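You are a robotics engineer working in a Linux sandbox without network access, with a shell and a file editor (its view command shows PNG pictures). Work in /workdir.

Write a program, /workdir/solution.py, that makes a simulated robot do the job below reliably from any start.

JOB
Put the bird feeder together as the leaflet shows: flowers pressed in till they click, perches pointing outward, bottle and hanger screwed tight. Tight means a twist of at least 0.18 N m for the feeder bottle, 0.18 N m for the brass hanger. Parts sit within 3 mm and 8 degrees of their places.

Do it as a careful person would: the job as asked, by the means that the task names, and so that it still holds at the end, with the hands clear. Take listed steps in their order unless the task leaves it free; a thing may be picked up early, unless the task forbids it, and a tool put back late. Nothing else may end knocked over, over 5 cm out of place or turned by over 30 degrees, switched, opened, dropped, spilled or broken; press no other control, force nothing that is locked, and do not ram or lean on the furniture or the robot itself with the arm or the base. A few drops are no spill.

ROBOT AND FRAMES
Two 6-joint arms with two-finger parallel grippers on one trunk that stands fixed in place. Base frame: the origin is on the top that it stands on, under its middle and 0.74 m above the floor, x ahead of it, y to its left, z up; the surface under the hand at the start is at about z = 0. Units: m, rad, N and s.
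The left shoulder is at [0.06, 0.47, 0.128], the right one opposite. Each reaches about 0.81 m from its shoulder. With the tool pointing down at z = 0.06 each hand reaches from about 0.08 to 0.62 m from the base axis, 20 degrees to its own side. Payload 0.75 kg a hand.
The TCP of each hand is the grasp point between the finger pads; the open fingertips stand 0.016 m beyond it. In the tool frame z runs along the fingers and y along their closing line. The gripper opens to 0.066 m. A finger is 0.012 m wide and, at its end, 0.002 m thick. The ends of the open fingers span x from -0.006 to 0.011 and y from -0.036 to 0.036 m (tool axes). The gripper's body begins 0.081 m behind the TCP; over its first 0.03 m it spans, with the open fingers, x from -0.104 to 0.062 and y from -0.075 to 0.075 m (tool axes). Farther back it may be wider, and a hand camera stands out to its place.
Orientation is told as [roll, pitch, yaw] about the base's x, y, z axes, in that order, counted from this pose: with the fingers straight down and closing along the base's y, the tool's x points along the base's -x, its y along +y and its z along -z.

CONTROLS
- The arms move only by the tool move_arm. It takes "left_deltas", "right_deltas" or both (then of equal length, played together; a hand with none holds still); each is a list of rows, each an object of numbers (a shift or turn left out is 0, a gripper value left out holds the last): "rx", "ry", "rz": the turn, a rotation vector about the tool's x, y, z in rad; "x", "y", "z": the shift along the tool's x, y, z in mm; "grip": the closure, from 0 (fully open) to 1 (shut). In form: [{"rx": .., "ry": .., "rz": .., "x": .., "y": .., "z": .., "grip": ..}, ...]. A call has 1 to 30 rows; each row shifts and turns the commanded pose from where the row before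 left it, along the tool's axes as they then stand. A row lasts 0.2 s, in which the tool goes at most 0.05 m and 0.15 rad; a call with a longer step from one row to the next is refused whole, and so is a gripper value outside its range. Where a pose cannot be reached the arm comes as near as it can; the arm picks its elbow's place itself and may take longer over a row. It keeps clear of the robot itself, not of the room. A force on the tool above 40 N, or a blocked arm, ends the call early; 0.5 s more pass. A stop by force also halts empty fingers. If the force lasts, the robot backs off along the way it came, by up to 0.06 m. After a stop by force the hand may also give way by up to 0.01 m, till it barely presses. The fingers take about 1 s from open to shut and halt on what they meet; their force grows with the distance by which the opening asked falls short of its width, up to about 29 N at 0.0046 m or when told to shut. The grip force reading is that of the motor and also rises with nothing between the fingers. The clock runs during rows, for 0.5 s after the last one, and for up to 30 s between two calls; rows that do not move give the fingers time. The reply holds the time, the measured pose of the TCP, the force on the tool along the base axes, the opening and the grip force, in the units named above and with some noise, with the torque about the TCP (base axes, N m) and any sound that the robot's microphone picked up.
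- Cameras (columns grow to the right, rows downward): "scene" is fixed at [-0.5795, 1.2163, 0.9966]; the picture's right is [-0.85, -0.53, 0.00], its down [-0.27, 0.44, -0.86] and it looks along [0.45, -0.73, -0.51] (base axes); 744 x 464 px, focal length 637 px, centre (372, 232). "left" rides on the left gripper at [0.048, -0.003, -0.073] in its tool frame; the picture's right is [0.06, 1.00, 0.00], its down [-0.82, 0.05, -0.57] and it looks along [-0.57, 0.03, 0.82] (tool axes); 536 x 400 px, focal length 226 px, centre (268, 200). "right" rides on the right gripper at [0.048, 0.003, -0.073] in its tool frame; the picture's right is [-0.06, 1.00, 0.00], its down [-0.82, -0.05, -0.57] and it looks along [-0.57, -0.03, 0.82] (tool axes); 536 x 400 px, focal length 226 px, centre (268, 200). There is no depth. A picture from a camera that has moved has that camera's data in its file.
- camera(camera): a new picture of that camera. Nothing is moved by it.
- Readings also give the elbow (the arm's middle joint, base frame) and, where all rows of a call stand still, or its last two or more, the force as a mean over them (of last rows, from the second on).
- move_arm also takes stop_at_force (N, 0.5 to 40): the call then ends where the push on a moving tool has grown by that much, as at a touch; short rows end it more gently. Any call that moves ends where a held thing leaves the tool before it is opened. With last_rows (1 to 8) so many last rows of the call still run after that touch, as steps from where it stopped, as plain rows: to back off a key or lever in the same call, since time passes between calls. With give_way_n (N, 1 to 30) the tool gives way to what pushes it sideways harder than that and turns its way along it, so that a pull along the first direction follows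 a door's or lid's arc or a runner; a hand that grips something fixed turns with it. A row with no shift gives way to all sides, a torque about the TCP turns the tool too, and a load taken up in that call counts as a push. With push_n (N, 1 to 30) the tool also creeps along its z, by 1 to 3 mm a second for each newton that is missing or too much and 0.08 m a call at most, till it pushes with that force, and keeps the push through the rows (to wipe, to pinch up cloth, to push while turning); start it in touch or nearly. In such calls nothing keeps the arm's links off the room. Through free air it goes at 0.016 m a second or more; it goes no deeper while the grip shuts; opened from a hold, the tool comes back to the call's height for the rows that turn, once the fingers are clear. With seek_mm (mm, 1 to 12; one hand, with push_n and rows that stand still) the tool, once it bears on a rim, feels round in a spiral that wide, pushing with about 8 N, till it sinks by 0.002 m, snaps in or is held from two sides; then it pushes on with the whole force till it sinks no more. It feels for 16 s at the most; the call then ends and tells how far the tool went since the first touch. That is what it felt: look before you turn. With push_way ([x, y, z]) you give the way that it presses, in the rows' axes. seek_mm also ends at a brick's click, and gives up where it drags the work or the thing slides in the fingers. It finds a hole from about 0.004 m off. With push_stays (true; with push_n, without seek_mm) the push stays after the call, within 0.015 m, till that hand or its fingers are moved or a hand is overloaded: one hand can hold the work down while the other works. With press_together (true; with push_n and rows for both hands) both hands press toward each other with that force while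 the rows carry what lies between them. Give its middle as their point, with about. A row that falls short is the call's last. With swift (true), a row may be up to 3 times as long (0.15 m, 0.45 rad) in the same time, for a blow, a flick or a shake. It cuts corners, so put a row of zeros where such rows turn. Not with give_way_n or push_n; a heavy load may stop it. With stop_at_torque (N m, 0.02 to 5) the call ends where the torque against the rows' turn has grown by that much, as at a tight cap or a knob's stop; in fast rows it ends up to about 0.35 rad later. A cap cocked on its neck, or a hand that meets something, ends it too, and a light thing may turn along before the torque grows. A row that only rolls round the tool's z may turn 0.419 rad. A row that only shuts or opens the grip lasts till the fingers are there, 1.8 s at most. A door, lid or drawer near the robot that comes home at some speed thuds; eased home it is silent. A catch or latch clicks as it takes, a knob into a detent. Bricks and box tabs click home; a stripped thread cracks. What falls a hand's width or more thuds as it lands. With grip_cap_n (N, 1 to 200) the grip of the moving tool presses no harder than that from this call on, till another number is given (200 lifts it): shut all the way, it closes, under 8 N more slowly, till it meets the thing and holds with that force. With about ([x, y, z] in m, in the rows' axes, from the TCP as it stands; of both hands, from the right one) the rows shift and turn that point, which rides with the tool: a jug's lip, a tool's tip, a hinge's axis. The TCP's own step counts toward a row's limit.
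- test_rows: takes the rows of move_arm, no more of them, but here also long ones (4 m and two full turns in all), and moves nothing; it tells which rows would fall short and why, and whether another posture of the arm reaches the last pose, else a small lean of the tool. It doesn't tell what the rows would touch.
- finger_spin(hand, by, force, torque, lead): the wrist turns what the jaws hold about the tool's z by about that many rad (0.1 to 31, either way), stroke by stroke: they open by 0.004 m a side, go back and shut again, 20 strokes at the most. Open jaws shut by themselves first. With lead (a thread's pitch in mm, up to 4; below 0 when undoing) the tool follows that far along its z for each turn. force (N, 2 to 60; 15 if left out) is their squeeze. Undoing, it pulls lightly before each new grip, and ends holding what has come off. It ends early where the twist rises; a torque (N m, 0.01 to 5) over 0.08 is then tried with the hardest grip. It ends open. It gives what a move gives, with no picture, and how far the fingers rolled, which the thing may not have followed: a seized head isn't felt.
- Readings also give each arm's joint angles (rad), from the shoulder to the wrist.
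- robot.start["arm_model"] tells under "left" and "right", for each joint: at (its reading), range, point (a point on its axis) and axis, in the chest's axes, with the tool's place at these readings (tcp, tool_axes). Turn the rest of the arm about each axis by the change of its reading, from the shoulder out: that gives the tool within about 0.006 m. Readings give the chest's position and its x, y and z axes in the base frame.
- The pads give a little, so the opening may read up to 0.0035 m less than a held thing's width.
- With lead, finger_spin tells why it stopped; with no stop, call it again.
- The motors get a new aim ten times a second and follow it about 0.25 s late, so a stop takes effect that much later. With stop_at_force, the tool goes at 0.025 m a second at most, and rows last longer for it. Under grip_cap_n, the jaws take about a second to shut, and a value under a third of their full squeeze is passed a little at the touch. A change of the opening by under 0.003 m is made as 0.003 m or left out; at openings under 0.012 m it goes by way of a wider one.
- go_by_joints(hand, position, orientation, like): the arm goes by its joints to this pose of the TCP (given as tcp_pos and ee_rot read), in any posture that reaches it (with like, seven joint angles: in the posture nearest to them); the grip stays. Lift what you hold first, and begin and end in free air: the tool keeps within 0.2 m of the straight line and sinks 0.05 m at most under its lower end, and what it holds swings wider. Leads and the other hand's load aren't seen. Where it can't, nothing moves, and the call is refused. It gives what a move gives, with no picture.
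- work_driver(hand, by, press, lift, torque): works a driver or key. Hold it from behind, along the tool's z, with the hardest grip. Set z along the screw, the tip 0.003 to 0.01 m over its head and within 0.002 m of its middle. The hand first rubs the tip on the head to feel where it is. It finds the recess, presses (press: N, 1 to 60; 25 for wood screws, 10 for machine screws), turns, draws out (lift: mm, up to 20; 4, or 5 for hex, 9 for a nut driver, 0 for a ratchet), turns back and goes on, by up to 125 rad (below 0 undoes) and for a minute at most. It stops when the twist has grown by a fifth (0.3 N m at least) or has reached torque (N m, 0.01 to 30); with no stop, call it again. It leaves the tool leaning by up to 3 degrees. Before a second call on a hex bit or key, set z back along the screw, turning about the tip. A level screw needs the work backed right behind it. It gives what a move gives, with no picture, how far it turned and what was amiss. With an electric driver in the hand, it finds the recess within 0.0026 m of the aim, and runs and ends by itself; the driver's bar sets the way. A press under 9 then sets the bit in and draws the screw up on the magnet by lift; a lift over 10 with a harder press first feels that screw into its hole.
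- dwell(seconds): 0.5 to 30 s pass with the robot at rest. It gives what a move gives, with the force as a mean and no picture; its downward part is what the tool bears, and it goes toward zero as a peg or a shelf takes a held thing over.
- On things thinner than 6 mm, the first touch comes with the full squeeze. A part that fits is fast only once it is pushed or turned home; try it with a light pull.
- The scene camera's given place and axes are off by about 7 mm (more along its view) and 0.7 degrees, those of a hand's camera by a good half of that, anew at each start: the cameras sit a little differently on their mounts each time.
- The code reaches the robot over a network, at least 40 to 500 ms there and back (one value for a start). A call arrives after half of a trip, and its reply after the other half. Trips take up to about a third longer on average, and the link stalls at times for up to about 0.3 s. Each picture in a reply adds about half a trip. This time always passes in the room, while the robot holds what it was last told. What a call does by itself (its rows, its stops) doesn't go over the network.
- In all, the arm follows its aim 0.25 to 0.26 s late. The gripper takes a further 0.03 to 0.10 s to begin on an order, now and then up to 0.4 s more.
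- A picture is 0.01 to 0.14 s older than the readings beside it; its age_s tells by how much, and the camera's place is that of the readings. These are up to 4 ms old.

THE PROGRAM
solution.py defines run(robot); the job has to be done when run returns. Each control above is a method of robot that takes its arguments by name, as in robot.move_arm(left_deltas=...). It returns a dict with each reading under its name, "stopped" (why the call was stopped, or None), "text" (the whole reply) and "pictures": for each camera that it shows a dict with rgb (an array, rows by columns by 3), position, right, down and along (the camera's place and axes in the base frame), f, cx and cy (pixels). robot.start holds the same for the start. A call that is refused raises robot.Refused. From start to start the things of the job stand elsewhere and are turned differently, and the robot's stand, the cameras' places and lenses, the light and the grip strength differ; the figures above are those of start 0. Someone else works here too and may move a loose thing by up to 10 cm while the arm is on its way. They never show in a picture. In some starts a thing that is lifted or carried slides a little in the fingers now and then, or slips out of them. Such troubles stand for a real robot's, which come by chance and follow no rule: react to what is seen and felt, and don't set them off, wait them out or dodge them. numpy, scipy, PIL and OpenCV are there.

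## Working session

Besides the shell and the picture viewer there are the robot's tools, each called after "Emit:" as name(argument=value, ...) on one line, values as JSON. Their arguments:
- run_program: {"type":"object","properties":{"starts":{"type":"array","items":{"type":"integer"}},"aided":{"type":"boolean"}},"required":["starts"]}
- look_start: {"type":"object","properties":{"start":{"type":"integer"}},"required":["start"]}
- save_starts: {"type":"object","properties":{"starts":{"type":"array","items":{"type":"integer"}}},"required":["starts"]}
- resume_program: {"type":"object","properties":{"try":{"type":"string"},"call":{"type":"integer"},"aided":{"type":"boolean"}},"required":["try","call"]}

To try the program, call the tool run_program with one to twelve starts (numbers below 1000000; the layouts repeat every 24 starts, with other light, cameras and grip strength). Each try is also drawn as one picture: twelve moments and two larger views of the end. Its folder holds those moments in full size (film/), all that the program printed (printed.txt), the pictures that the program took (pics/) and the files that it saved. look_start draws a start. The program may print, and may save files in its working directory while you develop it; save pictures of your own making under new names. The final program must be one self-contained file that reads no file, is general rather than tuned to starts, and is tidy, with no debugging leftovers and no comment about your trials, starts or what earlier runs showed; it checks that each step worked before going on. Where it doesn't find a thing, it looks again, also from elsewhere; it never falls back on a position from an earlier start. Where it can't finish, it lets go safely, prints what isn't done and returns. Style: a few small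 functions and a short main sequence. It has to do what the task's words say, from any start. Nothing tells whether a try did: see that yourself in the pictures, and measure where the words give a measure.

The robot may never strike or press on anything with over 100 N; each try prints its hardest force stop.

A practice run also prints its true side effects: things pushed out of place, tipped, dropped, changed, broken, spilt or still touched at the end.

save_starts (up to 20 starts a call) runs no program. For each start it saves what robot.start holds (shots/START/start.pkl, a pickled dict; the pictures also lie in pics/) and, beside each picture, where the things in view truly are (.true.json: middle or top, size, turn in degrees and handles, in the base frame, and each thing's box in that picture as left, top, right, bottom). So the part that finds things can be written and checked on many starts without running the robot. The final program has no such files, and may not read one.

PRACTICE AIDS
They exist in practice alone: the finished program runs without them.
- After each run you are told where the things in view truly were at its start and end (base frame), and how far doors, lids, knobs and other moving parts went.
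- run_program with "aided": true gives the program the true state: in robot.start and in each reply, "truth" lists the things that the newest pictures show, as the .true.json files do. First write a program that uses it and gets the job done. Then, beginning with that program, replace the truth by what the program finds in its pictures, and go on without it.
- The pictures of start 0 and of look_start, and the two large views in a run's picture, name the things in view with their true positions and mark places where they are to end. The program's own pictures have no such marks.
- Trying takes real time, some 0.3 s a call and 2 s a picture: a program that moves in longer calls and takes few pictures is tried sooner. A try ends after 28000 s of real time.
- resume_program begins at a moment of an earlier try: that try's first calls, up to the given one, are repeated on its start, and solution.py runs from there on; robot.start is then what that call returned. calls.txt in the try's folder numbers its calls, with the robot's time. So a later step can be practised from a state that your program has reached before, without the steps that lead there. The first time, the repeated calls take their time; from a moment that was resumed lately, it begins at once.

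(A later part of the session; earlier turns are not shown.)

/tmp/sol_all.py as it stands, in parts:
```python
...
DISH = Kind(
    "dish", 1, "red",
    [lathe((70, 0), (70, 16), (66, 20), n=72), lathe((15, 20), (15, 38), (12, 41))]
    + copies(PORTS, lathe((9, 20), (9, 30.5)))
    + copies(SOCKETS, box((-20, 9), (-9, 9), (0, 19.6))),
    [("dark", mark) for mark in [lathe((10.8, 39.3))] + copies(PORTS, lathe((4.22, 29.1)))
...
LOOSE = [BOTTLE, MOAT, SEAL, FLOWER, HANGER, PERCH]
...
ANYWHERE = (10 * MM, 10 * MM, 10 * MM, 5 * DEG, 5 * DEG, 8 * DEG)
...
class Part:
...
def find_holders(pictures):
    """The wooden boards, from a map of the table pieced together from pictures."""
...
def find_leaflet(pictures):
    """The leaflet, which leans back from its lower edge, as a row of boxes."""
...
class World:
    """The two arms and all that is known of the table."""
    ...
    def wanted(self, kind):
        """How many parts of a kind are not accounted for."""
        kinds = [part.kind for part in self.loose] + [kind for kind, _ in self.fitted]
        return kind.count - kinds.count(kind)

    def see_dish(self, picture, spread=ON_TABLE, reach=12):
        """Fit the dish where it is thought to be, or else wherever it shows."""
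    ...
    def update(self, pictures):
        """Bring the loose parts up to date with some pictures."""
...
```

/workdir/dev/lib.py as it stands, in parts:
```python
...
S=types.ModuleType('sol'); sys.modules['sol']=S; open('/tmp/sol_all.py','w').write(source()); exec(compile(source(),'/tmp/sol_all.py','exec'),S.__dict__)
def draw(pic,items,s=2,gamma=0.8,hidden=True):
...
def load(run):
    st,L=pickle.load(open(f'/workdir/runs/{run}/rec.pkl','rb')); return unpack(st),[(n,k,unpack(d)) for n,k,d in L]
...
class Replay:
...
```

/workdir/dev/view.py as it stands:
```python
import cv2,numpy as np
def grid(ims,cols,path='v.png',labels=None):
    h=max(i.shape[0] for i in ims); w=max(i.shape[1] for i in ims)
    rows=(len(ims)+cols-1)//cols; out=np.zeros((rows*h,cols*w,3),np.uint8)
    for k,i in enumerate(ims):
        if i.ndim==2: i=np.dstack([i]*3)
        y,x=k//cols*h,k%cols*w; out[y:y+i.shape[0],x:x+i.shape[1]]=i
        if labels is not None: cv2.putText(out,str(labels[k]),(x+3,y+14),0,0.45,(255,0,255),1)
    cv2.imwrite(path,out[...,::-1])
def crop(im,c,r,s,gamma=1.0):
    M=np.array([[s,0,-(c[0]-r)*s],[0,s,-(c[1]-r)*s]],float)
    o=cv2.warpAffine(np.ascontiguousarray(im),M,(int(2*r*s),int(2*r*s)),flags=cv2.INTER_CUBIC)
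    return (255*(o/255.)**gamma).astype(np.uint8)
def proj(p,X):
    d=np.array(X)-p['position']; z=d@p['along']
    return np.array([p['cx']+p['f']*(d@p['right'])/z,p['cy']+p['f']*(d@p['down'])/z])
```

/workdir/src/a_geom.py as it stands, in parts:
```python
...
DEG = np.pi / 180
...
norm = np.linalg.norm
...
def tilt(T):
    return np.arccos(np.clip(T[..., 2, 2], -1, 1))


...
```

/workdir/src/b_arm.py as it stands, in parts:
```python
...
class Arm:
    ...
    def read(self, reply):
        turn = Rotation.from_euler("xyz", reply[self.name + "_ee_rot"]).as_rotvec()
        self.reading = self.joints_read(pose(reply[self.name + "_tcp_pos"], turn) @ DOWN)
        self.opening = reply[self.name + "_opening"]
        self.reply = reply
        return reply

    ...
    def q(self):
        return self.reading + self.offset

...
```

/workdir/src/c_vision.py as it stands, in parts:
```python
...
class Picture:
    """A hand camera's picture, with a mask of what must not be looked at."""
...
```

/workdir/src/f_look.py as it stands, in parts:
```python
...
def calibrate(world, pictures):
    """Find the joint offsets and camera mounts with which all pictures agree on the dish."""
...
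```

```bash
cd /workdir; cat src/e_world.py src/f_look.py; cat dev/wrap.py dev/lib.py dev/p1.py
```

```text
# ---------------------------------------------------------------- what is on the table

ON_TABLE = (4 * MM, 4 * MM, 1 * MM, 2 * DEG, 2 * DEG, 8 * DEG)
ANYWHERE = (10 * MM, 10 * MM, 10 * MM, 5 * DEG, 5 * DEG, 8 * DEG)
ROBOT = ([lathe((55, 0), (55, 45)), lathe((30, 0), (30, 600))]
         + copies(pose([(0.06, 0.47, 0), (0.06, -0.47, 0)]), lathe((108, 0), (108, 22)),
                  lathe((70, 0), (70, 170)), box((-210, 0), (-75, 75), (0, 75))))
WRIST = [box((-110, 68), (-81, 81), (-150, -75)), box((28, 72), (-26, 26), (-100, -58)),
         lathe((48, -245), (48, -150), n=8)]


@functools.lru_cache(None)
def hand_points(opening_mm):
    """Points on the hand's surface in the tool's axes; the first 16 are the blades' corners."""
    (blade, root), (blade2, root2) = (finger(side, opening_mm * MM) for side in (1, -1))
    tips = skin([blade, blade2], 4 * MM)
    return np.vstack([blade, blade2, tips[tips[:, 2] > 0],
                      skin([blade, blade2, root, root2], 13 * MM), skin(WRIST, 28 * MM)])


class Relief:
    """The height of everything on the table, on a millimetre grid, widened by a margin."""
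    CORNER = np.array([-0.25, -0.85])

    def __init__(self, pieces, margin_mm):
        heights = np.zeros((1700, 1200), np.float32)
        for piece in sorted(pieces, key=lambda piece: piece[:, 2].max()):
            cells = np.round((piece[:, :2] - self.CORNER) / MM).astype(np.int32)
            cv2.fillConvexPoly(heights, cv2.convexHull(cells), float(piece[:, 2].max()))
        size = (2 * margin_mm + 1,) * 2
        self.heights = cv2.dilate(heights, cv2.getStructuringElement(cv2.MORPH_ELLIPSE, size))

    def under(self, points):
        cells = ((points[..., :2] - self.CORNER) / MM + 0.5).astype(int)
        return self.heights[cells[..., 1].clip(0, 1699), cells[..., 0].clip(0, 1199)]

    def clearance(self, points):
        return (points[..., 2] - self.under(points)).min(-1)

    def arm_clearance(self, arm, q, points):
        """How far the forearm and some points that ride with the tool stay above things."""
        elbow, wrist, tool = (arm.base @ T for T in chain(q))
        forearm = np.linspace(elbow[..., :3, 3], wrist[..., :3, 3], 9, axis=-2)[..., 3:, :]
        forearm = np.concatenate([forearm + 0.03 * (side - Z) for side in (X, -X, Y, -Y)], -2)
        return np.minimum(self.clearance(apply(tool, points)), self.clearance(forearm))


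class Part:
    def __init__(self, kind, T, support=0):
        self.kind, self.T, self.support = kind, T, support

    @property
    def place(self):
        return apply(self.T, self.kind.centre)

    @property
    def body(self):
        return self.kind.pieces, self.T


def evidence(picture, kind, T):
    """Pixels of a part's colour within its silhouette, less the others, and all that show."""
    inside = picture.silhouette(kind.pieces, T) > picture.hidden
    return (2 * picture.colour(kind.colour)[inside] - 1).sum(), inside.sum()


def slide_onto(picture, kind, T, votes):
    """Shift a pose level with the table to where its silhouette collects the most votes."""
    mask = picture.silhouette(kind.pieces, T)
    x, y, w, h = cv2.boundingRect(mask)
    if min(w, h) < 3:
        return 0, T
    slack = int(0.5 * max(w, h))
    window = cv2.getRectSubPix(votes, (w + 2 * slack, h + 2 * slack),
                               (x + (w - 1) / 2, y + (h - 1) / 2))
    scores = cv2.matchTemplate(window, mask[y:y + h, x:x + w].astype(np.float32), cv2.TM_CCORR)
    _, score, _, best = cv2.minMaxLoc(scores)
    centre = apply(T, kind.centre)
    pixel = picture.project(centre)[0] + best - slack
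    return score, pose(picture.on_level(pixel, centre[2]) - centre) @ T


def recognise(picture, kind, place, floors=(0,), spread=ON_TABLE):
    """The best fit of a part that lies near a place, in any of its ways to lie."""
    votes = (2 * picture.colour(kind.colour) - 1) * (picture.hidden == 0)
    guesses = []
    for floor in floors:
        for rest in kind.rests:
            poses = raised(kind.grounded(kind.headings(rest) @ rest, place), floor)
            slid = [slide_onto(picture, kind, T, votes) for T in poses]
            guesses += sorted(slid, key=lambda guess: -guess[0])[:2]
    fits = []
    for score, T in sorted(guesses, key=lambda guess: -guess[0])[:5]:
        if score > 0:
            size = kind.radius * picture.f / picture.project(kind.centre, T)[1]
            fit = Fit(picture, kind, T, spread, max(size / 4, 5))
            fit.votes, fit.area = evidence(picture, kind, fit.T)
            if fit.quality > 0.4 and fit.votes > 0.3 * fit.area > 0:
                fits.append(fit)
    return max(fits, key=lambda fit: fit.votes * np.sqrt(fit.quality), default=None)


def blobs(picture, kind):
    """Places on the table where a patch of a part's colour and rough size shows."""
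    mask = ((picture.colour(kind.colour) > 0.5) > picture.hidden).astype(np.uint8)
    mask = cv2.morphologyEx(mask, cv2.MORPH_CLOSE, np.ones((3, 3)))
    _, _, stats, middles = cv2.connectedComponentsWithStats(mask)
    for area, pixel in zip(stats[1:, cv2.CC_STAT_AREA], middles[1:]):
        place = picture.on_level(pixel, 0.015)
        size = area * (picture.project(place)[1] / picture.f / kind.radius) ** 2
        if 0.2 < size < 9 and -0.1 < place[0] < 0.75 and abs(place[1]) < 0.75:
            yield place


def find_holders(pictures):
    """The wooden boards, from a map of the table pieced together from pictures."""
    x, y = np.meshgrid(np.arange(0, 0.65, 0.003), np.arange(-0.65, 0.65, 0.003))
    points = np.dstack([x, y, np.full(x.shape, 0.017)])
    votes = np.zeros(x.shape)
    for picture in pictures:
        pixels = picture.project(points)[0]
        votes += (sample(picture.colour("wood"), pixels) - 0.4) * (sample(picture.hidden, pixels) == 0)
    wood = cv2.morphologyEx((votes > 0).astype(np.uint8), cv2.MORPH_CLOSE, np.ones((5, 5)))
    n, labels = cv2.connectedComponents(cv2.morphologyEx(wood, cv2.MORPH_OPEN, np.ones((11, 11))))
    for label in range(1, n):
        frame = cv2.minAreaRect(points[labels == label][:, :2].astype(np.float32))
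        if 0.07 < min(frame[1]) and max(frame[1]) < 0.25:
            yield np.array([(x, y, z) for x, y in cv2.boxPoints(frame) for z in (0, 0.018)])


def find_leaflet(pictures):
    """The leaflet, which leans back from its lower edge, as a row of boxes."""
    x, y, yaw = np.mgrid[0.35:0.8:0.01, -0.4:0.4:0.02, -0.5:0.51:0.07].reshape(3, -1)
    poses = pose(np.c_[x, y, 0 * x], np.outer(yaw, Z))
    across = np.linspace(-0.2, 0.2, 7)
    sheet = [(0.45 * up, side, 0.89 * up) for up in (0.008, 0.025, 0.06) for side in across]
    beside = [(-gap, side, 0) for gap in (0.008, 0.025) for side in across]
    beside += [(0.45 * up, side, 0.89 * up) for up in (0.008, 0.025, 0.06) for side in (-0.225, 0.225)]
    signs = np.r_[np.ones(len(sheet)), -np.ones(len(beside))]
    votes = np.zeros(len(poses))
    for picture in pictures:
        paper = (picture.colour("white") - picture.colour("table") + 1) * (picture.hidden == 0)
        paper = paper + picture.hidden - 1
        votes += sample(paper, picture.project(np.array(sheet + beside), poses)[0]) @ signs
    steps = [box((x - 15, 215), (-225, 225), (0, min(2 * x + 30, 280))) for x in range(0, 140, 15)]
    return copies([poses[votes.argmax()]], *steps)


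class World:
    """The two arms and all that is known of the table."""

    def __init__(self, robot):
        self.robot = robot
        self.arms = [Arm(robot, "left"), Arm(robot, "right")]
        self.holders, self.leaflet = [], []
        self.dish = None
        self.loose = []     # parts on the table or in a hand
        self.fitted = []    # (kind, pose on the dish) of the parts that are in their places

    def feeder(self):
        """The parts that are on the dish."""
        return [Part(kind, self.dish.T @ T) for kind, T in self.fitted]

    def relief(self, margin_mm, *leave_out):
        parts = list(self.loose)
        if self.dish and self.dish not in leave_out:
            parts += [self.dish] + self.feeder()
        pieces = ROBOT + self.holders + self.leaflet
        for part in parts:
            if part not in leave_out:
                pieces += copies([part.T], *part.kind.pieces)
        return Relief(pieces, margin_mm)

    def wanted(self, kind):
        """How many parts of a kind are not accounted for."""
        kinds = [part.kind for part in self.loose] + [kind for kind, _ in self.fitted]
        return kind.count - kinds.count(kind)

    def see_dish(self, picture, spread=ON_TABLE, reach=12):
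        """Fit the dish where it is thought to be, or else wherever it shows."""
        others = self.feeder() + self.loose
        picture = picture.without([part.body for part in others])
        fits = [Fit(picture, DISH, self.dish.T, spread, reach)] if self.dish else []
        if not fits or fits[0].quality < 0.45:
            fits += [recognise(picture, DISH, place, spread=spread) for place in blobs(picture, DISH)]
        fits = [fit for fit in fits if fit and fit.quality >= 0.45 and fit.support > 60]
        return max(fits, key=lambda fit: fit.support, default=None)

    def track(self, picture, part):
        """Check a loose part against a picture: True if seen, False if gone, None if unclear."""
        kind = part.kind
        pixels, depth = picture.project(kind.skin, part.T)
        if depth.min() < 0.02 or picture.shows(pixels).mean() < 0.45:
            return None
        fit = Fit(picture, kind, part.T, ON_TABLE, max(0.005 * picture.f / depth.mean(), 5))
        votes, area = evidence(picture, kind, fit.T)
        if fit.quality > 0.5 and votes > 0.4 * area:
            if fit.support > 0.7 * part.support:
                part.T, part.support = fit.T, fit.support
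            return True
        inside = picture.silhouette(kind.pieces, part.T) > picture.hidden
        return False if picture.colour("table")[inside].mean() > 0.4 else None

    def search(self, picture, kind, doubted=None):
        """Fits of the parts of a kind that show in a picture and are not known yet."""
        known = [part for part in self.loose + self.feeder() if part is not doubted]
        if kind in (BOTTLE, PERCH):
            known.append(self.dish)
        picture = picture.without([part.body for part in known if part.kind in (kind, DISH)]
                                  + [(ROBOT + self.leaflet, np.eye(4))])
        relief = Relief(self.holders + copies([self.dish.T], DISH.pieces[0]), 5)
        for place in blobs(picture, kind):
            floors = {0, float(relief.under(place))}
            for _ in range(kind.count):
                fit = recognise(picture, kind, place, floors)
                if not fit:
                    break
                yield fit
                picture = picture.without([(kind.pieces, fit.T)])

    def update(self, pictures):
        """Bring the loose parts up to date with some pictures."""
        held = [arm.held.part for arm in self.arms if arm.held]
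        for picture in pictures:
            self.loose = [part for part in self.loose
                          if part in held or self.track(picture, part) is not False]
        for kind in LOOSE:
            if self.wanted(kind) > 0:
                fits = [fit for picture in pictures for fit in self.search(picture, kind)]
                for fit in sorted(fits, key=lambda fit: -fit.support * fit.quality):
                    new = Part(kind, fit.T, fit.support)
                    if self.wanted(kind) > 0 and all(
                            norm(part.place - new.place) > 0.8 * kind.radius
                            for part in self.loose if part.kind is kind):
                        self.loose.append(new)


# ---------------------------------------------------------------- moving about and looking

def riding_points(arm):
    """Points on the hand and on what it holds, in the tool's axes."""
    points = hand_points(round(arm.opening / MM))
    if arm.held:
        points = np.vstack([points, apply(arm.held.T, arm.held.part.kind.skin)])
    return points


def route(arm, relief, goal):
    """Joint path to a pose: up, across as low as is clear, and down."""
    start, points, routes = arm.tool, riding_points(arm), []
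    for level in min(start[2, 3], goal[2, 3]) + np.arange(0, 0.4, 0.02):
        legs = []
        for T in (start, goal):
            rise = max(level - T[2, 3], 0)
            lifts = np.linspace(0, rise, int(rise / 0.025 + 1.99))
            legs.append(arm.inverse(pose(np.outer(lifts, Z)) @ T)[0].clip(LOWEST - 0.1, HIGHEST + 0.08))
        n = int(np.abs(legs[1][-1] - legs[0][-1]).max() / 0.03) + 2
        across = np.linspace(legs[0][-1], legs[1][-1], n)
        clearance = relief.arm_clearance(arm, across, points).min()
        pace = 3 if arm.held else 4
        routes.append((min(clearance, 0.02), -level,
                       np.vstack([legs[0][1:], across[pace:-1:pace], legs[1][::-1]])))
        if clearance > 0.02:
            break
    return max(routes, key=lambda route: route[:2])[2]


def travel(world, arm, goal):
    """Take a hand to a pose in free air; an idle other hand in its way goes home first."""
    for other in world.arms:
        if other is not arm and not other.held and other.miss(other.home) > 0.05:
            go(world, other, other.home)
    go(world, arm, goal)


def go(world, arm, goal):
    relief = world.relief(10, arm.held and arm.held.part)
    for _ in range(3):
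        if not arm.aim_known:
            arm.jump(arm.inverse(raised(arm.tool, 0.01))[0])
        arm.trim *= 0.5
        if arm.follow(route(arm, relief, goal)):
            return
        if arm.held and arm.opening < 0.5 * arm.held.width:
            return
        arm.glide(raised(arm.tool, 0.03))
    raise Trouble(f"the {arm.name} arm is blocked on its way")


def viewpoints(world, arm, point, distance):
    """Free tool poses from which a point shows ahead of the fingers, with their joint angles."""
    leans = pose(turn=[(0, 0, 0)] + [(lean * np.cos(a), lean * np.sin(a), 0)
                                     for lean in (15 * DEG, 30 * DEG, 45 * DEG) for a in around(8)])
    turns = (leans[:, None] @ turned(Z, around(16)) @ DOWN).reshape(-1, 4, 4)
    sight = np.array([-np.sin(16 * DEG), 0, np.cos(16 * DEG)])
    poses = pose(point) @ turns @ pose(-arm.mount[:3, 3] - distance * sight)
    q, room = arm.inverse(poses)
    slant = np.arccos(np.clip(-turns[:, 2, :3] @ sight, -1, 1))
    free = (room > 0.1) & (slant < 45 * DEG) & (np.abs(q[:, 3]) < 1.3)
    free[free] = world.relief(20).arm_clearance(arm, q[free], hand_points(66)) > 0.035
    return poses[free], q[free], slant[free]


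def look_at(world, point, distance, nth=0, arms=None):
    """A picture of a point, from the best place or from the nth of some other good ones."""
    choices = []
    for arm in arms or world.arms:
        for T, q, slant in zip(*viewpoints(world, arm, point, distance)):
            choices.append((3 * slant + 0.15 * np.abs(q - arm.q).sum(), arm, T))
    if not choices:
        raise Trouble("there is no place to look from")
    choices.sort(key=lambda choice: choice[0])
    _, arm, T = choices[11 * nth % len(choices)]
    travel(world, arm, T)
    arm.grip(WIDEST)
    return arm.picture()


def sweep(world, shift=0.0):
    """Pictures of the whole table from above."""
    pictures = []
    for arm in world.arms:
        arm.grip(WIDEST)
        side = np.sign(arm.base[1, 3]) * (0.25 + shift)
        for x, pitch in ((0.06, 0), (0.19, 0), (0.32, 0), (0.4, 8), (0.42, 24)):
            travel(world, arm, pose((x + shift, side, 0.31), -pitch * DEG * Y) @ DOWN)
            pictures.append(arm.picture())
    return pictures


def calibrate(world, pictures):
    """Find the joint offsets and camera mounts with which all pictures agree on the dish."""
    def assume(x):
        for arm, values in zip(world.arms, x[:24].reshape(2, 12)):
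            arm.offset, arm.mount = values[:6], arm.given_mount @ pose(values[6:9], values[9:])
        world.dish.T = pose(x[24:27], x[27] * Z)

    def errors(x, sightings):
        assume(x)
        rows = []
        for arm, reading, seen, weights in sightings:
            miss = inv(arm.forward(reading + arm.offset) @ arm.mount @ seen) @ world.dish.T
            row = weights @ np.r_[miss[:3, 3], rotvec(miss)]
            rows.append(row / (1 + row @ row / 25) ** 0.25)
        return np.concatenate(rows + [x / usual])

    usual = np.r_[([0.012, 0.008, 0.008, 0.05, 0.015, 0.07] + [0.003] * 3 + [0.005] * 3) * 2,
                  10, 10, 0.0005, 100]
    blur = np.diag([0.15 * MM] * 3 + [0.0015] * 3) ** 2
    x = np.r_[np.zeros(24), world.dish.T[:3, 3], np.arctan2(*world.dish.T[1::-1, 0])]
    for reach in (24, 12, 8):
        sightings = []
        for picture in pictures:
            fit = Fit(picture, DISH, world.dish.T, ANYWHERE, reach, world.dish.T)
            if fit.quality > 0.45 and fit.support > 80:
                doubt = 0.3 * inv(fit.information + np.eye(6)) + blur
                sightings.append((picture.arm, picture.reading, picture.view @ fit.T,
                                  np.linalg.cholesky(inv(doubt)).T))
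        x = least_squares(errors, x, args=(sightings,), x_scale=0.01, max_nfev=15).x
        assume(x)
        for picture in pictures:
            picture.place()
    return min(sum(sighting[0] is arm for sighting in sightings) for arm in world.arms)


def dish_views(world, arm, n):
    """Pictures of the dish from postures that differ as much as they can."""
    poses, q, _ = map(np.concatenate, zip(*[
        viewpoints(world, arm, world.dish.place, distance) for distance in (0.2, 0.25, 0.3)]))
    chosen = [np.argmin(norm(q - np.median(q, axis=0), axis=1))]
    while len(chosen) < n:
        chosen.append(norm((q[:, None] - q[chosen]) * (2, 1, 1, 1, 1.5, 0.5), axis=2).min(1).argmax())
    for i in sorted(chosen, key=lambda i: q[i, 5]):
        travel(world, arm, poses[i])
        yield arm.picture()


def survey(world):
    """Find the dish, calibrate both arms on it, and find all else."""
    for arm in world.arms:
        arm.jump(arm.inverse(arm.home)[0])
    pictures = []
    for shift in (0, 0.05, -0.04):
        pictures += sweep(world, shift)
        fits = [world.see_dish(picture, ANYWHERE) for picture in pictures]
        if any(fits):
            break
    else:
        raise Trouble("the dish was not found")
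    world.dish = Part(DISH, max(filter(None, fits), key=lambda fit: fit.support).T)
    world.leaflet = find_leaflet(pictures)
    calibrate(world, pictures)
    for n in (7, 11):
        for arm in world.arms:
            pictures += dish_views(world, arm, n)
        if calibrate(world, pictures) >= 6:
            break
    world.leaflet = find_leaflet(pictures)
    world.holders = list(find_holders(pictures))
    world.update(pictures)




# ================= development wrapper =================
import pickle as _pk, time as _time, traceback as _tb
np.set_printoptions(precision=3, suppress=True, linewidth=250)
_OUT = open('out.txt', 'w'); _LOG = []
def say(*a): print(*a, file=_OUT, flush=True)
class _Rec:
    def __init__(s, r): s._r = r; s.start = r.start; s.Refused = r.Refused; s.t = r.start['t']
    def __getattr__(s, n):
        f = getattr(s._r, n)
        def g(**k):
            try: d = f(**k)
            except s.Refused as e:
                _LOG.append((n, k, 'refused: %s' % e)); say('#%d REFUSED' % len(_LOG), n, e); raise
            _LOG.append((n, k, d)); s.t = d.get('t', s.t)
            if d.get('stopped'): say('#%d STOP' % len(_LOG), n, d['stopped'])
            return d
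        return g
def _dump(robot):
    def pack(d):
        if not isinstance(d, dict) or not d.get('pictures'): return d
        return {**d, 'pictures': {k: {**p, 'rgb': cv2.imencode('.png', np.ascontiguousarray(p['rgb']))[1]} for k, p in d['pictures'].items()}}
    _pk.dump((pack(robot.start), [(n, k, pack(d)) for n, k, d in _LOG]), open('rec.pkl', 'wb'))
_run = globals().get('run')
def run(robot):
    r = _Rec(robot); t0 = _time.process_time()
    try: globals().get('probe', _run)(r)
    except Exception: say(_tb.format_exc()); print(_tb.format_exc()[-600:])
    finally:
        _dump(robot); print('calls', len(_LOG), 'pics', sum(c[0] == 'camera' for c in _LOG), 't', r.t, 'cpu', round(_time.process_time() - t0))
import glob,pickle,sys,os,cv2,numpy as np,types
cv2.setNumThreads(1)
np.set_printoptions(precision=3,suppress=True,linewidth=220)
sys.path.insert(0,'/workdir/dev')
from view import grid,crop
def source(): return ''.join(open(f).read() for f in sorted(glob.glob('/workdir/src/*.py')))
S=types.ModuleType('sol'); sys.modules['sol']=S; open('/tmp/sol_all.py','w').write(source()); exec(compile(source(),'/tmp/sol_all.py','exec'),S.__dict__)
def draw(pic,items,s=2,gamma=0.8,hidden=True):
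    im=cv2.resize((255*(pic.rgb/255.)**gamma).astype(np.uint8),None,fx=s,fy=s,interpolation=cv2.INTER_CUBIC)
    if hidden:
        cs=cv2.findContours(cv2.resize(pic.hidden,None,fx=s,fy=s,interpolation=cv2.INTER_NEAREST),cv2.RETR_LIST,cv2.CHAIN_APPROX_SIMPLE)[0]; cv2.drawContours(im,cs,-1,(255,0,255),1)
    for kind,T in items:
        for c,P,N in pic.expected_edges(kind,T):
            for u in (pic.project(P,T)[0]+.5)*s-.5:
                if abs(u).max()<1e4: cv2.circle(im,(int(round(u[0])),int(round(u[1]))),1 if s>1 else 0,(0,255,255) if c==kind.colour else (255,255,255),-1)
    return im
def unpack(d):
    if isinstance(d,dict) and d.get('pictures'):
        for p in d['pictures'].values():
            if p['rgb'].ndim<3: p['rgb']=cv2.imdecode(p['rgb'],1)
    return d
def load(run):
    st,L=pickle.load(open(f'/workdir/runs/{run}/rec.pkl','rb')); return unpack(st),[(n,k,unpack(d)) for n,k,d in L]
class End(BaseException): pass
class Replay:
    class Refused(Exception): pass
    def __init__(s,run): s.start,s.L=load(run); s.i=0
    def __getattr__(s,n):
        def g(**k):
            if s.i>=len(s.L) or s.L[s.i][0]!=n: raise End(s.i)
            d=s.L[s.i][2]; s.i+=1
            if isinstance(d,str): raise s.Refused(d)
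            return d
        return g
class Dry:
    """kinematic stand-in that returns the start pictures"""
    class Refused(Exception): pass
    def __init__(s,start):
        s.start=start; s.d=dict(start,stopped=None); s.T={h:S.pose(start[h+'_tcp_pos'],S.Rotation.from_euler('xyz',start[h+'_ee_rot']).as_rotvec())@S.DOWN for h in('left','right')}; s.n=0
    def out(s):
        for h,T in s.T.items(): s.d[h+'_tcp_pos']=T[:3,3].tolist(); s.d[h+'_ee_rot']=S.Rotation.from_matrix((T@S.DOWN)[:3,:3]).as_euler('xyz').tolist()
        return dict(s.d)
    def move_arm(s,**k):
        for h in s.T:
            for r in k.get(h+'_deltas',[]):
                t=np.array([r.get(a,0) for a in 'xyz'])/1000; v=[r.get('r'+a,0) for a in 'xyz']; assert np.linalg.norm(t)<=.05 and np.linalg.norm(v)<=.15,(t,v)
                s.T[h]=s.T[h]@S.pose(t,v); s.n+=1
        return s.out()
    def go_by_joints(s,hand,position,orientation,like): s.T[hand]=S.pose(position,S.Rotation.from_euler('xyz',orientation).as_rotvec())@S.DOWN; return s.out()
    def camera(s,camera): return s.start

def probe(robot):
    w = World(robot); survey(w)
    for a in w.arms: say(a.name, a.offset*1000, (inv(a.given_mount)@a.mount)[:3,3]*1000)
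    for p in [w.dish]+w.loose: say(p.kind.name, p.place*1000, tilt(p.T)/DEG, p.support)
    print([w.wanted(k) for k in LOOSE])
    # nudging trials in free air
    rng = np.random.default_rng(0)
    for a in w.arms:
        for rep in range(3):
            s = np.sign(a.base[1,3]); T = pose((rng.uniform(.2,.35), s*rng.uniform(.05,.3), 0.14), rng.uniform(-1.5,1.5)*Z)@turned(Y,rng.uniform(-.4,.1))@DOWN
            travel(w, a, T); say('travel', (a.tool-T)[:3,3]*1000)
            for dz in (0.02, 0.01, 0, 0):
                T = pose((*rng.normal(0,0.0015,2), -dz))@T
                for i in range(3):
                    a.glide(T, 0.006 if i else 0.008); say('  ', dz, i, (a.tool-T)[:3,3]*1000, (a.q-a.inverse(T)[0])*1000, a.reply[a.name+'_ft_force'])
    # pictures of the other hand
    l, r = w.arms
    travel(w, r, pose((0.3,-0.15,0.2))@DOWN)
    for yaw in (0, 90):
        r.glide(pose((0.3,-0.15,0.2), yaw*DEG*Z)@DOWN, 0.03)
        go(w, l, pose((0.3,0.13,0.28), -85*DEG*X)@turned(Z,-90*DEG)@DOWN); l.picture()
```

View /workdir/start0/pics/000_scene.png

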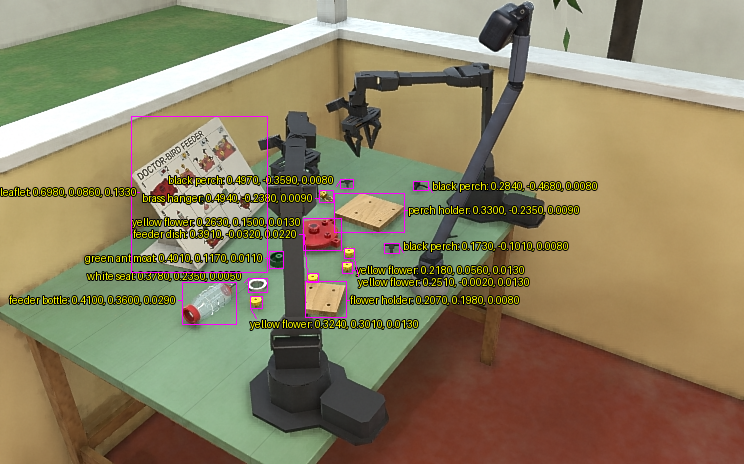

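```bash
cd /workdir; ls; ls runs | tail -30; ls runs/008_start0 runs/008_start0/pics | head -60; cat summ.py; ls shots/0 shots/0/pics; cat shots/0/pics/000_scene.true.json | head -c 5000
```

```text
__pycache__
dev
mk.sh
pics
runs
shots
solution.py
src
start0
summ.py
v.png
v1.png
v2.png
v3.png
v_bottle.png
v_flower.png
v_hanger.png
v_moat.png
v_perch.png
v_seal.png
002_start1
004_start0
005_start20
005_start4
006_start15
006_start20
006_start4
006_start9
007_start2
007_start26
007_start30
007_start6
008_start0
008_start11
008_start12
008_start13
008_start15
008_start20
008_start22
008_start3
008_start4
008_start5
008_start8
008_start9
009_start1
010_start1
010_start10
runs/008_start0:
calls.txt
film
film.png
out.txt
pics
printed.txt
rec.pkl
solution.py

runs/008_start0/pics:
000_left.json
000_left.png
000_right.json
000_right.png
000_scene.json
000_scene.png
006_left.json
006_left.png
008_left.json
008_left.png
010_left.json
010_left.png
013_left.json
013_left.png
015_left.json
015_left.png
020_right.json
020_right.png
023_right.json
023_right.png
025_right.json
025_right.png
027_right.json
027_right.png
030_right.json
030_right.png
035_left.json
035_left.png
037_left.json
037_left.png
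040_left.json
040_left.png
042_left.json
042_left.png
045_left.json
045_left.png
047_left.json
047_left.png
050_left.json
050_left.png
057_right.json
057_right.png
060_right.json
060_right.png
062_right.json
062_right.png
065_right.json
065_right.png
068_right.json
import json,glob,pickle,sys
import numpy as np
for s in range(28):
    th=[]
    for c in ['scene','left','right']:
        for t in json.load(open(f'shots/{s}/pics/000_{c}.true.json'))['things']:
            if not any(t['name']==u['name'] and t['centre']==u['centre'] for u in th): th.append(t)
    d=pickle.load(open(f'shots/{s}/start.pkl','rb'))
    p=d['pictures']
    print('==',s,len(th),'scene',p['scene']['position'],p['scene']['f'],p['scene']['rgb'].shape,'hand f',p['left']['f'],p['right']['f'],p['left']['rgb'].shape,'L',d['left_tcp_pos'],'R',d['right_tcp_pos'], d['chest position'])
    th.sort(key=lambda t:t['name'])
    print('; '.join(f"{t['name'].split()[-1] if 'holder' not in t['name'] else t['name'][0]+'H'} {int(t['centre'][0]*1000)},{int(t['centre'][1]*1000)} y{t['yaw']:.0f}"+(f" t{t['tilt']}" if t['tilt'] else '') for t in th))
shots/0:
pics
start.pkl

shots/0/pics:
000_left.json
000_left.png
000_left.true.json
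000_right.json
000_right.png
000_right.true.json
000_scene.json
000_scene.png
000_scene.true.json
{"time_s": 0.0, "things": [{"name": "feeder dish", "centre": [0.391, -0.032, 0.022], "size": [0.178, 0.178, 0.044], "yaw": 87.0, "tilt": 0, "foot_top_z": [0.0, 0.044], "box": [303, 218, 341, 250]}, {"name": "black perch", "centre": [0.173, -0.101, 0.008], "size": [0.045, 0.044, 0.029], "yaw": -60.0, "tilt": 26, "foot_top_z": [-0.015, 0.031], "box": [384, 243, 399, 253]}, {"name": "black perch", "centre": [0.284, -0.468, 0.008], "size": [0.045, 0.044, 0.029], "yaw": -101.0, "tilt": 26, "foot_top_z": [-0.015, 0.031], "box": [413, 181, 428, 190]}, {"name": "black perch", "centre": [0.497, -0.359, 0.008], "size": [0.045, 0.044, 0.029], "yaw": -51.0, "tilt": 26, "foot_top_z": [-0.015, 0.031], "box": [340, 179, 353, 188]}, {"name": "white seal", "centre": [0.378, 0.235, 0.005], "size": [0.048, 0.048, 0.009], "yaw": -176.0, "tilt": 0, "foot_top_z": [0.0, 0.009], "box": [248, 278, 267, 292]}, {"name": "green ant moat", "centre": [0.401, 0.117, 0.011], "size": [0.054, 0.054, 0.021], "yaw": 24.0, "tilt": 0, "foot_top_z": [0.0, 0.021], "box": [269, 251, 283, 268]}, {"name": "yellow flower", "centre": [0.218, 0.056, 0.013], "size": [0.028, 0.028, 0.025], "yaw": 154.0, "tilt": 0, "foot_top_z": [0.0, 0.025], "box": [342, 262, 352, 273]}, {"name": "yellow flower", "centre": [0.251, -0.002, 0.013], "size": [0.028, 0.028, 0.025], "yaw": 140.0, "tilt": 0, "foot_top_z": [0.0, 0.025], "box": [344, 248, 354, 258]}, {"name": "yellow flower", "centre": [0.324, 0.301, 0.013], "size": [0.028, 0.028, 0.025], "yaw": 66.0, "tilt": 0, "foot_top_z": [0.0, 0.025], "box": [250, 296, 262, 308]}, {"name": "yellow flower", "centre": [0.263, 0.15, 0.013], "size": [0.028, 0.028, 0.025], "yaw": -31.0, "tilt": 0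, "foot_top_z": [0.0, 0.025], "box": [307, 273, 318, 282]}, {"name": "feeder bottle", "centre": [0.41, 0.36, 0.029], "size": [0.058, 0.058, 0.157], "yaw": 89.0, "tilt": 90, "foot_top_z": [0.0, 0.058], "box": [182, 282, 236, 324]}, {"name": "brass hanger", "centre": [0.494, -0.238, 0.009], "size": [0.029, 0.026, 0.046], "yaw": -93.0, "tilt": 108, "foot_top_z": [-0.01, 0.029], "box": [319, 190, 333, 202]}, {"name": "perch holder", "centre": [0.33, -0.235, 0.009], "size": [0.15, 0.16, 0.018], "yaw": -90.0, "tilt": 0, "foot_top_z": [0.0, 0.018], "box": [334, 193, 404, 232]}, {"name": "flower holder", "centre": [0.207, 0.198, 0.008], "size": [0.11, 0.11, 0.016], "yaw": -68.0, "tilt": 0, "foot_top_z": [0.0, 0.016], "box": [305, 281, 346, 317]}, {"name": "leaflet", "centre": [0.698, 0.086, 0.133], "size": [0.42, 0.193, 0.265], "yaw": -77.0, "tilt": 0, "foot_top_z": [0.0, 0.265], "box": [131, 116, 267, 272]}]}
```

```bash
cd /workdir; cat >> dev/lib.py <<'EOF'
import json
def truth(s):
    th=[]
    for c in ['scene','left','right']:
        for t in json.load(open(f'/workdir/shots/{s%24}/pics/000_{c}.true.json'))['things']:
            if not any(t['name']==u['name'] and t['centre']==u['centre'] for u in th): th.append(t)
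    return th
def pictures_of(run,n=None):
    r=Replay(run); w=S.World(r); P=[]
    for name,k,d in r.L:
        if isinstance(d,str): continue
        if name=='camera':
            a=w.arms[k['camera']=='right']; P.append(S.Picture(a,d['pictures'][a.name]))
            if len(P)==n: break
        else:
            for a in w.arms: a.read(d)
    return w,P
EOF
cat > dev/evs.py <<'EOF'
from lib import *; from sol import *
import time
for s in map(int,sys.argv[1:]):
    t0=time.process_time()
    w,P=pictures_of(f'008_start{s}',24)
    fits=[w.see_dish(p,ANYWHERE) for p in P[:10]]
    w.dish=Part(DISH,max(filter(None,fits),key=lambda f:f.support).T)
    calibrate(w,P[:10]); n=calibrate(w,P); t1=time.process_time()
    w.leaflet=find_leaflet(P); w.holders=list(find_holders(P)); t2=time.process_time(); w.update(P)
    print('==',s,n,[w.wanted(k) for k in LOOSE],'cpu %.0f %.0f %.0f'%(t1-t0,t2-t1,time.process_time()-t2))
    th=truth(s); o=[]
    for p in [w.dish]+w.loose:
        c=[t for t in th if t['name'].endswith(p.kind.name)]
        t=min(c,key=lambda t:norm(t['centre']-p.place)) if c else None
        e=(p.place-t['centre'])*1000 if t else np.full(3,999.)
        o.append('%s %.0f,%.0f,%.0f t%.0f/%s s%.0f'%(p.kind.name[:2],*e,tilt(p.T)/DEG,t and t['tilt'],p.support))
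    print('; '.join(o))
    print('holders',[(h.mean(0)[:2]*1000).round() for h in w.holders],[t['centre'] for t in th if 'holder' in t['name']], 'leaflet',np.vstack(w.leaflet)[:,0].min().round(3),[t['centre'] for t in th if 'leaflet' in t['name']])
    ims=[draw(p,[(q.kind,q.T) for q in [w.dish]+w.loose],1) for p in P[:10]]
    cv2.imwrite(f'/tmp/sv{s}.png',np.vstack([np.hstack(ims[i:i+3]) if i<9 else np.hstack([ims[9],0*ims[9],0*ims[9]]) for i in range(0,10,3)])[...,::-1])
EOF
cd dev; (python evs.py 0 3 5 9 11 > /tmp/o1 2>&1 & python evs.py 12 13 15 20 4 > /tmp/o2 2>&1; wait); cat /tmp/o1 /tmp/o2
```

```text
== 0 9 [0, 0, 0, 0, 0, 0] cpu 8 4 15
di -2,1,1 t0/0 s0; bo -1,2,-1 t88/90 s93; mo -1,1,-0 t1/0 s152; se 1,-2,-1 t1/0 s76; fl -3,1,-0 t0/0 s58; fl -2,0,-0 t0/0 s49; fl -3,0,-0 t0/0 s45; fl -1,2,-0 t0/0 s23; ha -6,2,1 t107/108 s46; pe -3,2,0 t26/26 s77; pe -4,0,0 t26/26 s40; pe -4,1,0 t27/26 s40; pe -104,-157,0 t26/26 s38
holders [array([ 326., -227.]), array([206., 192.])] [[0.33, -0.235, 0.009], [0.207, 0.198, 0.008]] leaflet 0.541 [[0.698, 0.086, 0.133]]
== 3 7 [0, 0, 0, 0, 0, 2] cpu 7 3 11
di -1,3,1 t0/0 s0; bo -3,3,-0 t90/90 s65; mo -4,4,-1 t1/0 s96; se -5,5,-1 t1/0 s73; fl -2,2,-0 t0/0 s45; fl 1,4,-4 t57/0 s28; fl 0,-1,1 t90/0 s27; fl 6,8,-3 t57/0 s22; ha -1,2,0 t110/108 s59; pe -3,0,0 t26/26 s44; pe -460,77,6 t0/26 s10
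holders [array([ 322., -331.]), array([276., 108.]), array([567., 577.])] [[0.33, -0.335, 0.009]] leaflet 0.607 []
== 5 9 [0, 0, 0, 0, 0, 0] cpu 8 3 11
di 6,6,-1 t0/0 s0; bo -2,3,-0 t90/90 s68; mo 1,2,-1 t1/0 s78; se 2,1,-1 t0/0 s100; fl 6,3,-0 t0/0 s26; fl 7,0,1 t90/0 s25; fl 64,-503,-1 t180/0 s15; fl -1,22,-0 t180/0 s11; ha 12,4,1 t109/108 s39; pe 9,8,-0 t26/26 s74; pe 12,4,0 t90/90 s39; pe -166,220,-1 t0/90 s13; pe -171,76,0 t90/90 s9
holders [array([ 312., -132.]), array([285., 304.])] [[0.306, -0.142, 0.009], [0.28, 0.31, 0.008]] leaflet 0.582 [[0.706, 0.113, 0.133]]
== 9 8 [0, 0, 0, 0, 0, 0] cpu 7 3 15
di -4,1,-0 t0/0 s0; bo -5,2,-0 t90/90 s82; mo -4,0,-1 t1/0 s89; se -6,-0,-1 t0/0 s107; fl -6,1,-0 t0/0 s53; fl -6,2,-0 t0/0 s44; fl -6,-4,-1 t0/0 s48; fl -4,3,1 t90/0 s26; ha -6,-0,1 t108/108 s42; pe -6,-0,0 t26/26 s50; pe -6,1,0 t25/26 s51; pe -7,-0,-0 t26/26 s42; pe -3,-0,-3 t1/8 s44
holders [array([ 307., -104.]), array([278., 259.])] [[0.315, -0.11, 0.009], [0.28, 0.26, 0.008]] leaflet 0.613 [[0.737, 0.02, 0.133]]
== 11 9 [0, 0, 0, 0, 0, 0] cpu 7 3 10
di 1,1,0 t0/0 s0; bo 1,1,-1 t91/90 s113; mo 4,2,-1 t1/0 s78; se 5,-1,-1 t0/0 s64; fl 1,1,-0 t0/0 s27; fl 4,12,-3 t57/0 s30; fl 7,12,-0 t180/0 s27; fl 9,7,-0 t180/0 s19; ha -2,3,1 t108/108 s42; pe 2,4,-0 t25/26 s58; pe -4,2,0 t26/26 s44; pe -3,3,0 t26/26 s42; pe -3,2,0 t26/26 s36
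holders [array([ 327., -128.]), array([282., 302.])] [[0.33, -0.135, 0.009], [0.28, 0.31, 0.008]] leaflet 0.572 []
== 12 8 [0, 0, 0, 0, 0, 0] cpu 8 4 14
di 0,1,1 t0/0 s0; bo -1,1,-0 t90/90 s63; mo -1,1,-1 t1/0 s70; se -0,-1,-1 t0/0 s68; fl 3,1,-0 t0/0 s51; fl 1,2,-1 t0/0 s45; fl 1,3,-4 t57/0 s24; fl 1,2,-4 t57/0 s23; ha -2,1,1 t108/108 s53; pe 0,0,-0 t26/26 s55; pe -2,1,0 t26/26 s53; pe -2,0,0 t26/26 s42; pe -1,0,0 t26/26 s42
holders [array([ 279., -176.]), array([234., 256.])] [[0.28, -0.185, 0.009], [0.23, 0.26, 0.008]] leaflet 0.441 [[0.59, -0.077, 0.133]]
== 13 9 [0, 0, 0, 0, 0, 1] cpu 8 3 12
di 5,3,1 t0/0 s0; bo 1,7,-0 t88/90 s75; mo 2,-0,-1 t1/0 s77; se -1,4,-1 t1/0 s76; fl 2,4,-1 t0/0 s42; fl 4,3,-1 t0/0 s40; fl 0,1,-0 t0/0 s33; fl 3,3,-1 t180/180 s36; ha 5,-0,1 t108/108 s50; pe 5,2,-1 t26/26 s88; pe 4,2,0 t26/26 s50; pe 4,2,0 t26/26 s45
holders [array([ 334., -326.]), array([355., 116.]), array([581., 594.])] [[0.33, -0.335, 0.009], [0.355, 0.122, 0.008]] leaflet 0.593 []
== 15 9 [0, 0, 0, 0, 0, 0] cpu 8 3 15
di -0,-1,1 t0/0 s0; bo 4,-4,0 t90/90 s47; mo 1,-2,-1 t1/0 s84; se 3,-1,-1 t1/0 s78; fl 0,-1,-0 t0/0 s39; fl 3,-1,1 t57/57 s48; fl 2,-2,-0 t0/0 s31; fl 2,3,-0 t0/0 s27; ha -5,0,1 t108/108 s48; pe -1,-2,-0 t27/26 s78; pe -2,2,0 t26/26 s52; pe -2,1,0 t26/26 s51; pe -3,1,0 t26/26 s40
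holders [array([ 327., -227.]), array([280., 205.])] [[0.28, 0.21, 0.008], [0.33, -0.235, 0.009]] leaflet 0.557 [[0.689, 0.053, 0.133]]
== 20 9 [0, 0, 0, 0, 0, 0] cpu 8 3 14
di 3,4,0 t0/0 s0; bo 0,0,-0 t90/90 s68; mo -2,2,-1 t1/0 s87; se -1,2,-1 t0/0 s101; fl 3,-1,-1 t1/0 s61; fl 3,1,-0 t0/0 s40; fl -2,0,1 t57/57 s32; fl -3,-15,5 t90/57 s26; ha 5,1,1 t108/108 s41; pe 2,-5,-5 t0/0 s42; pe 5,-1,0 t26/26 s46; pe -0,-1,0 t26/26 s46; pe 5,0,0 t26/26 s40
holders [array([ 371., -220.]), array([282., 205.])] [[0.28, 0.21, 0.008], [0.368, -0.229, 0.009]] leaflet 0.612 [[0.741, 0.021, 0.133]]
== 4 1 [0, 0, 0, 0, 0, 0] cpu 5 3 16
di 3,1,-1 t0/0 s0; bo 2,11,1 t91/90 s69; mo 10,-5,-1 t1/0 s50; se 1,10,-1 t2/0 s96; fl 11,8,-0 t1/0 s42; fl 1,6,-0 t0/0 s31; fl 5,-2,-1 t180/180 s26; fl 14,16,-0 t180/0 s21; ha -1,-12,0 t108/108 s32; pe 134,106,17 t90/90 s37; pe 2,-4,0 t26/26 s44; pe 1,-4,0 t26/26 s47; pe 23,333,-9 t0/90 s36
holders [array([ 246., -251.]), array([360., 261.])] [[0.247, -0.254, 0.009], [0.359, 0.264, 0.008]] leaflet 0.572 [[0.712, 0.075, 0.133]]
```

```bash
cd /workdir; cat runs/010_start1/calls.txt | head -8; python - <<'EOF'
import sys; sys.path.insert(0,'dev')
from lib import *
st,L=load('010_start1'); print(len(L)); print([ (i+1,c[0]) for i,c in enumerate(L[:8])]); print(L[3][2]['text'])
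EOF
cat runs/010_start1/calls.txt | tail -2; cat dev/view.py
```

```text
1 2.0 s go_by_joints
2 4.0 s go_by_joints
3 9.1 s move_arm
4 11.4 s move_arm
5 14.1 s move_arm
6 17.8 s move_arm
7 20.1 s move_arm
8 21.7 s move_arm
121
[(1, 'go_by_joints'), (2, 'go_by_joints'), (3, 'move_arm'), (4, 'move_arm'), (5, 'move_arm'), (6, 'move_arm'), (7, 'move_arm'), (8, 'move_arm')]
t: 11.4
left_tcp_pos: [0.299, 0.4702, 0.3]
left_ee_rot: [0.002, -0.002, -0.002]
left_ft_force: [6.7, -0.8, 2.3]
left_torque: [-0.06, -0.23, -0.01]
left_opening: 0.066
left_grasp_force: 0.0
left_joint angles: [0.002, -0.37, 0.0, 1.703, -0.002, 1.806, -0.002]
left_elbow: [0.0069, 0.4701, 0.4289]
right_tcp_pos: [0.2634, -0.0724, 0.13]
right_ee_rot: [0.0, -0.288, -0.918]
right_ft_force: [3.6, 8.7, 2.0]
right_torque: [-0.18, 0.01, -0.07]
right_opening: 0.066
right_grasp_force: 0.0
right_joint angles: [1.206, 0.428, 0.0, 1.326, -0.243, 1.541, 2.149]
right_elbow: [0.1239, -0.3031, 0.376]
right joints allow a turn about the tool's z of: [0.873, -5.061]
chest position: [-0.0001, -0.0001, 0.1281]
chest axes: [[1.0, 0.0, 0.0], [0.0, 1.0, 0.0], [0.0, 0.0, 1.0]]
120 261.6 s move_arm
121 263.9 s move_arm
import cv2,numpy as np
def grid(ims,cols,path='v.png',labels=None):
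    h=max(i.shape[0] for i in ims); w=max(i.shape[1] for i in ims)
    rows=(len(ims)+cols-1)//cols; out=np.zeros((rows*h,cols*w,3),np.uint8)
    for k,i in enumerate(ims):
        if i.ndim==2: i=np.dstack([i]*3)
        y,x=k//cols*h,k%cols*w; out[y:y+i.shape[0],x:x+i.shape[1]]=i
        if labels is not None: cv2.putText(out,str(labels[k]),(x+3,y+14),0,0.45,(255,0,255),1)
    cv2.imwrite(path,out[...,::-1])
def crop(im,c,r,s,gamma=1.0):
    M=np.array([[s,0,-(c[0]-r)*s],[0,s,-(c[1]-r)*s]],float)
    o=cv2.warpAffine(np.ascontiguousarray(im),M,(int(2*r*s),int(2*r*s)),flags=cv2.INTER_CUBIC)
    return (255*(o/255.)**gamma).astype(np.uint8)
def proj(p,X):
    d=np.array(X)-p['position']; z=d@p['along']
    return np.array([p['cx']+p['f']*(d@p['right'])/z,p['cy']+p['f']*(d@p['down'])/z])
```

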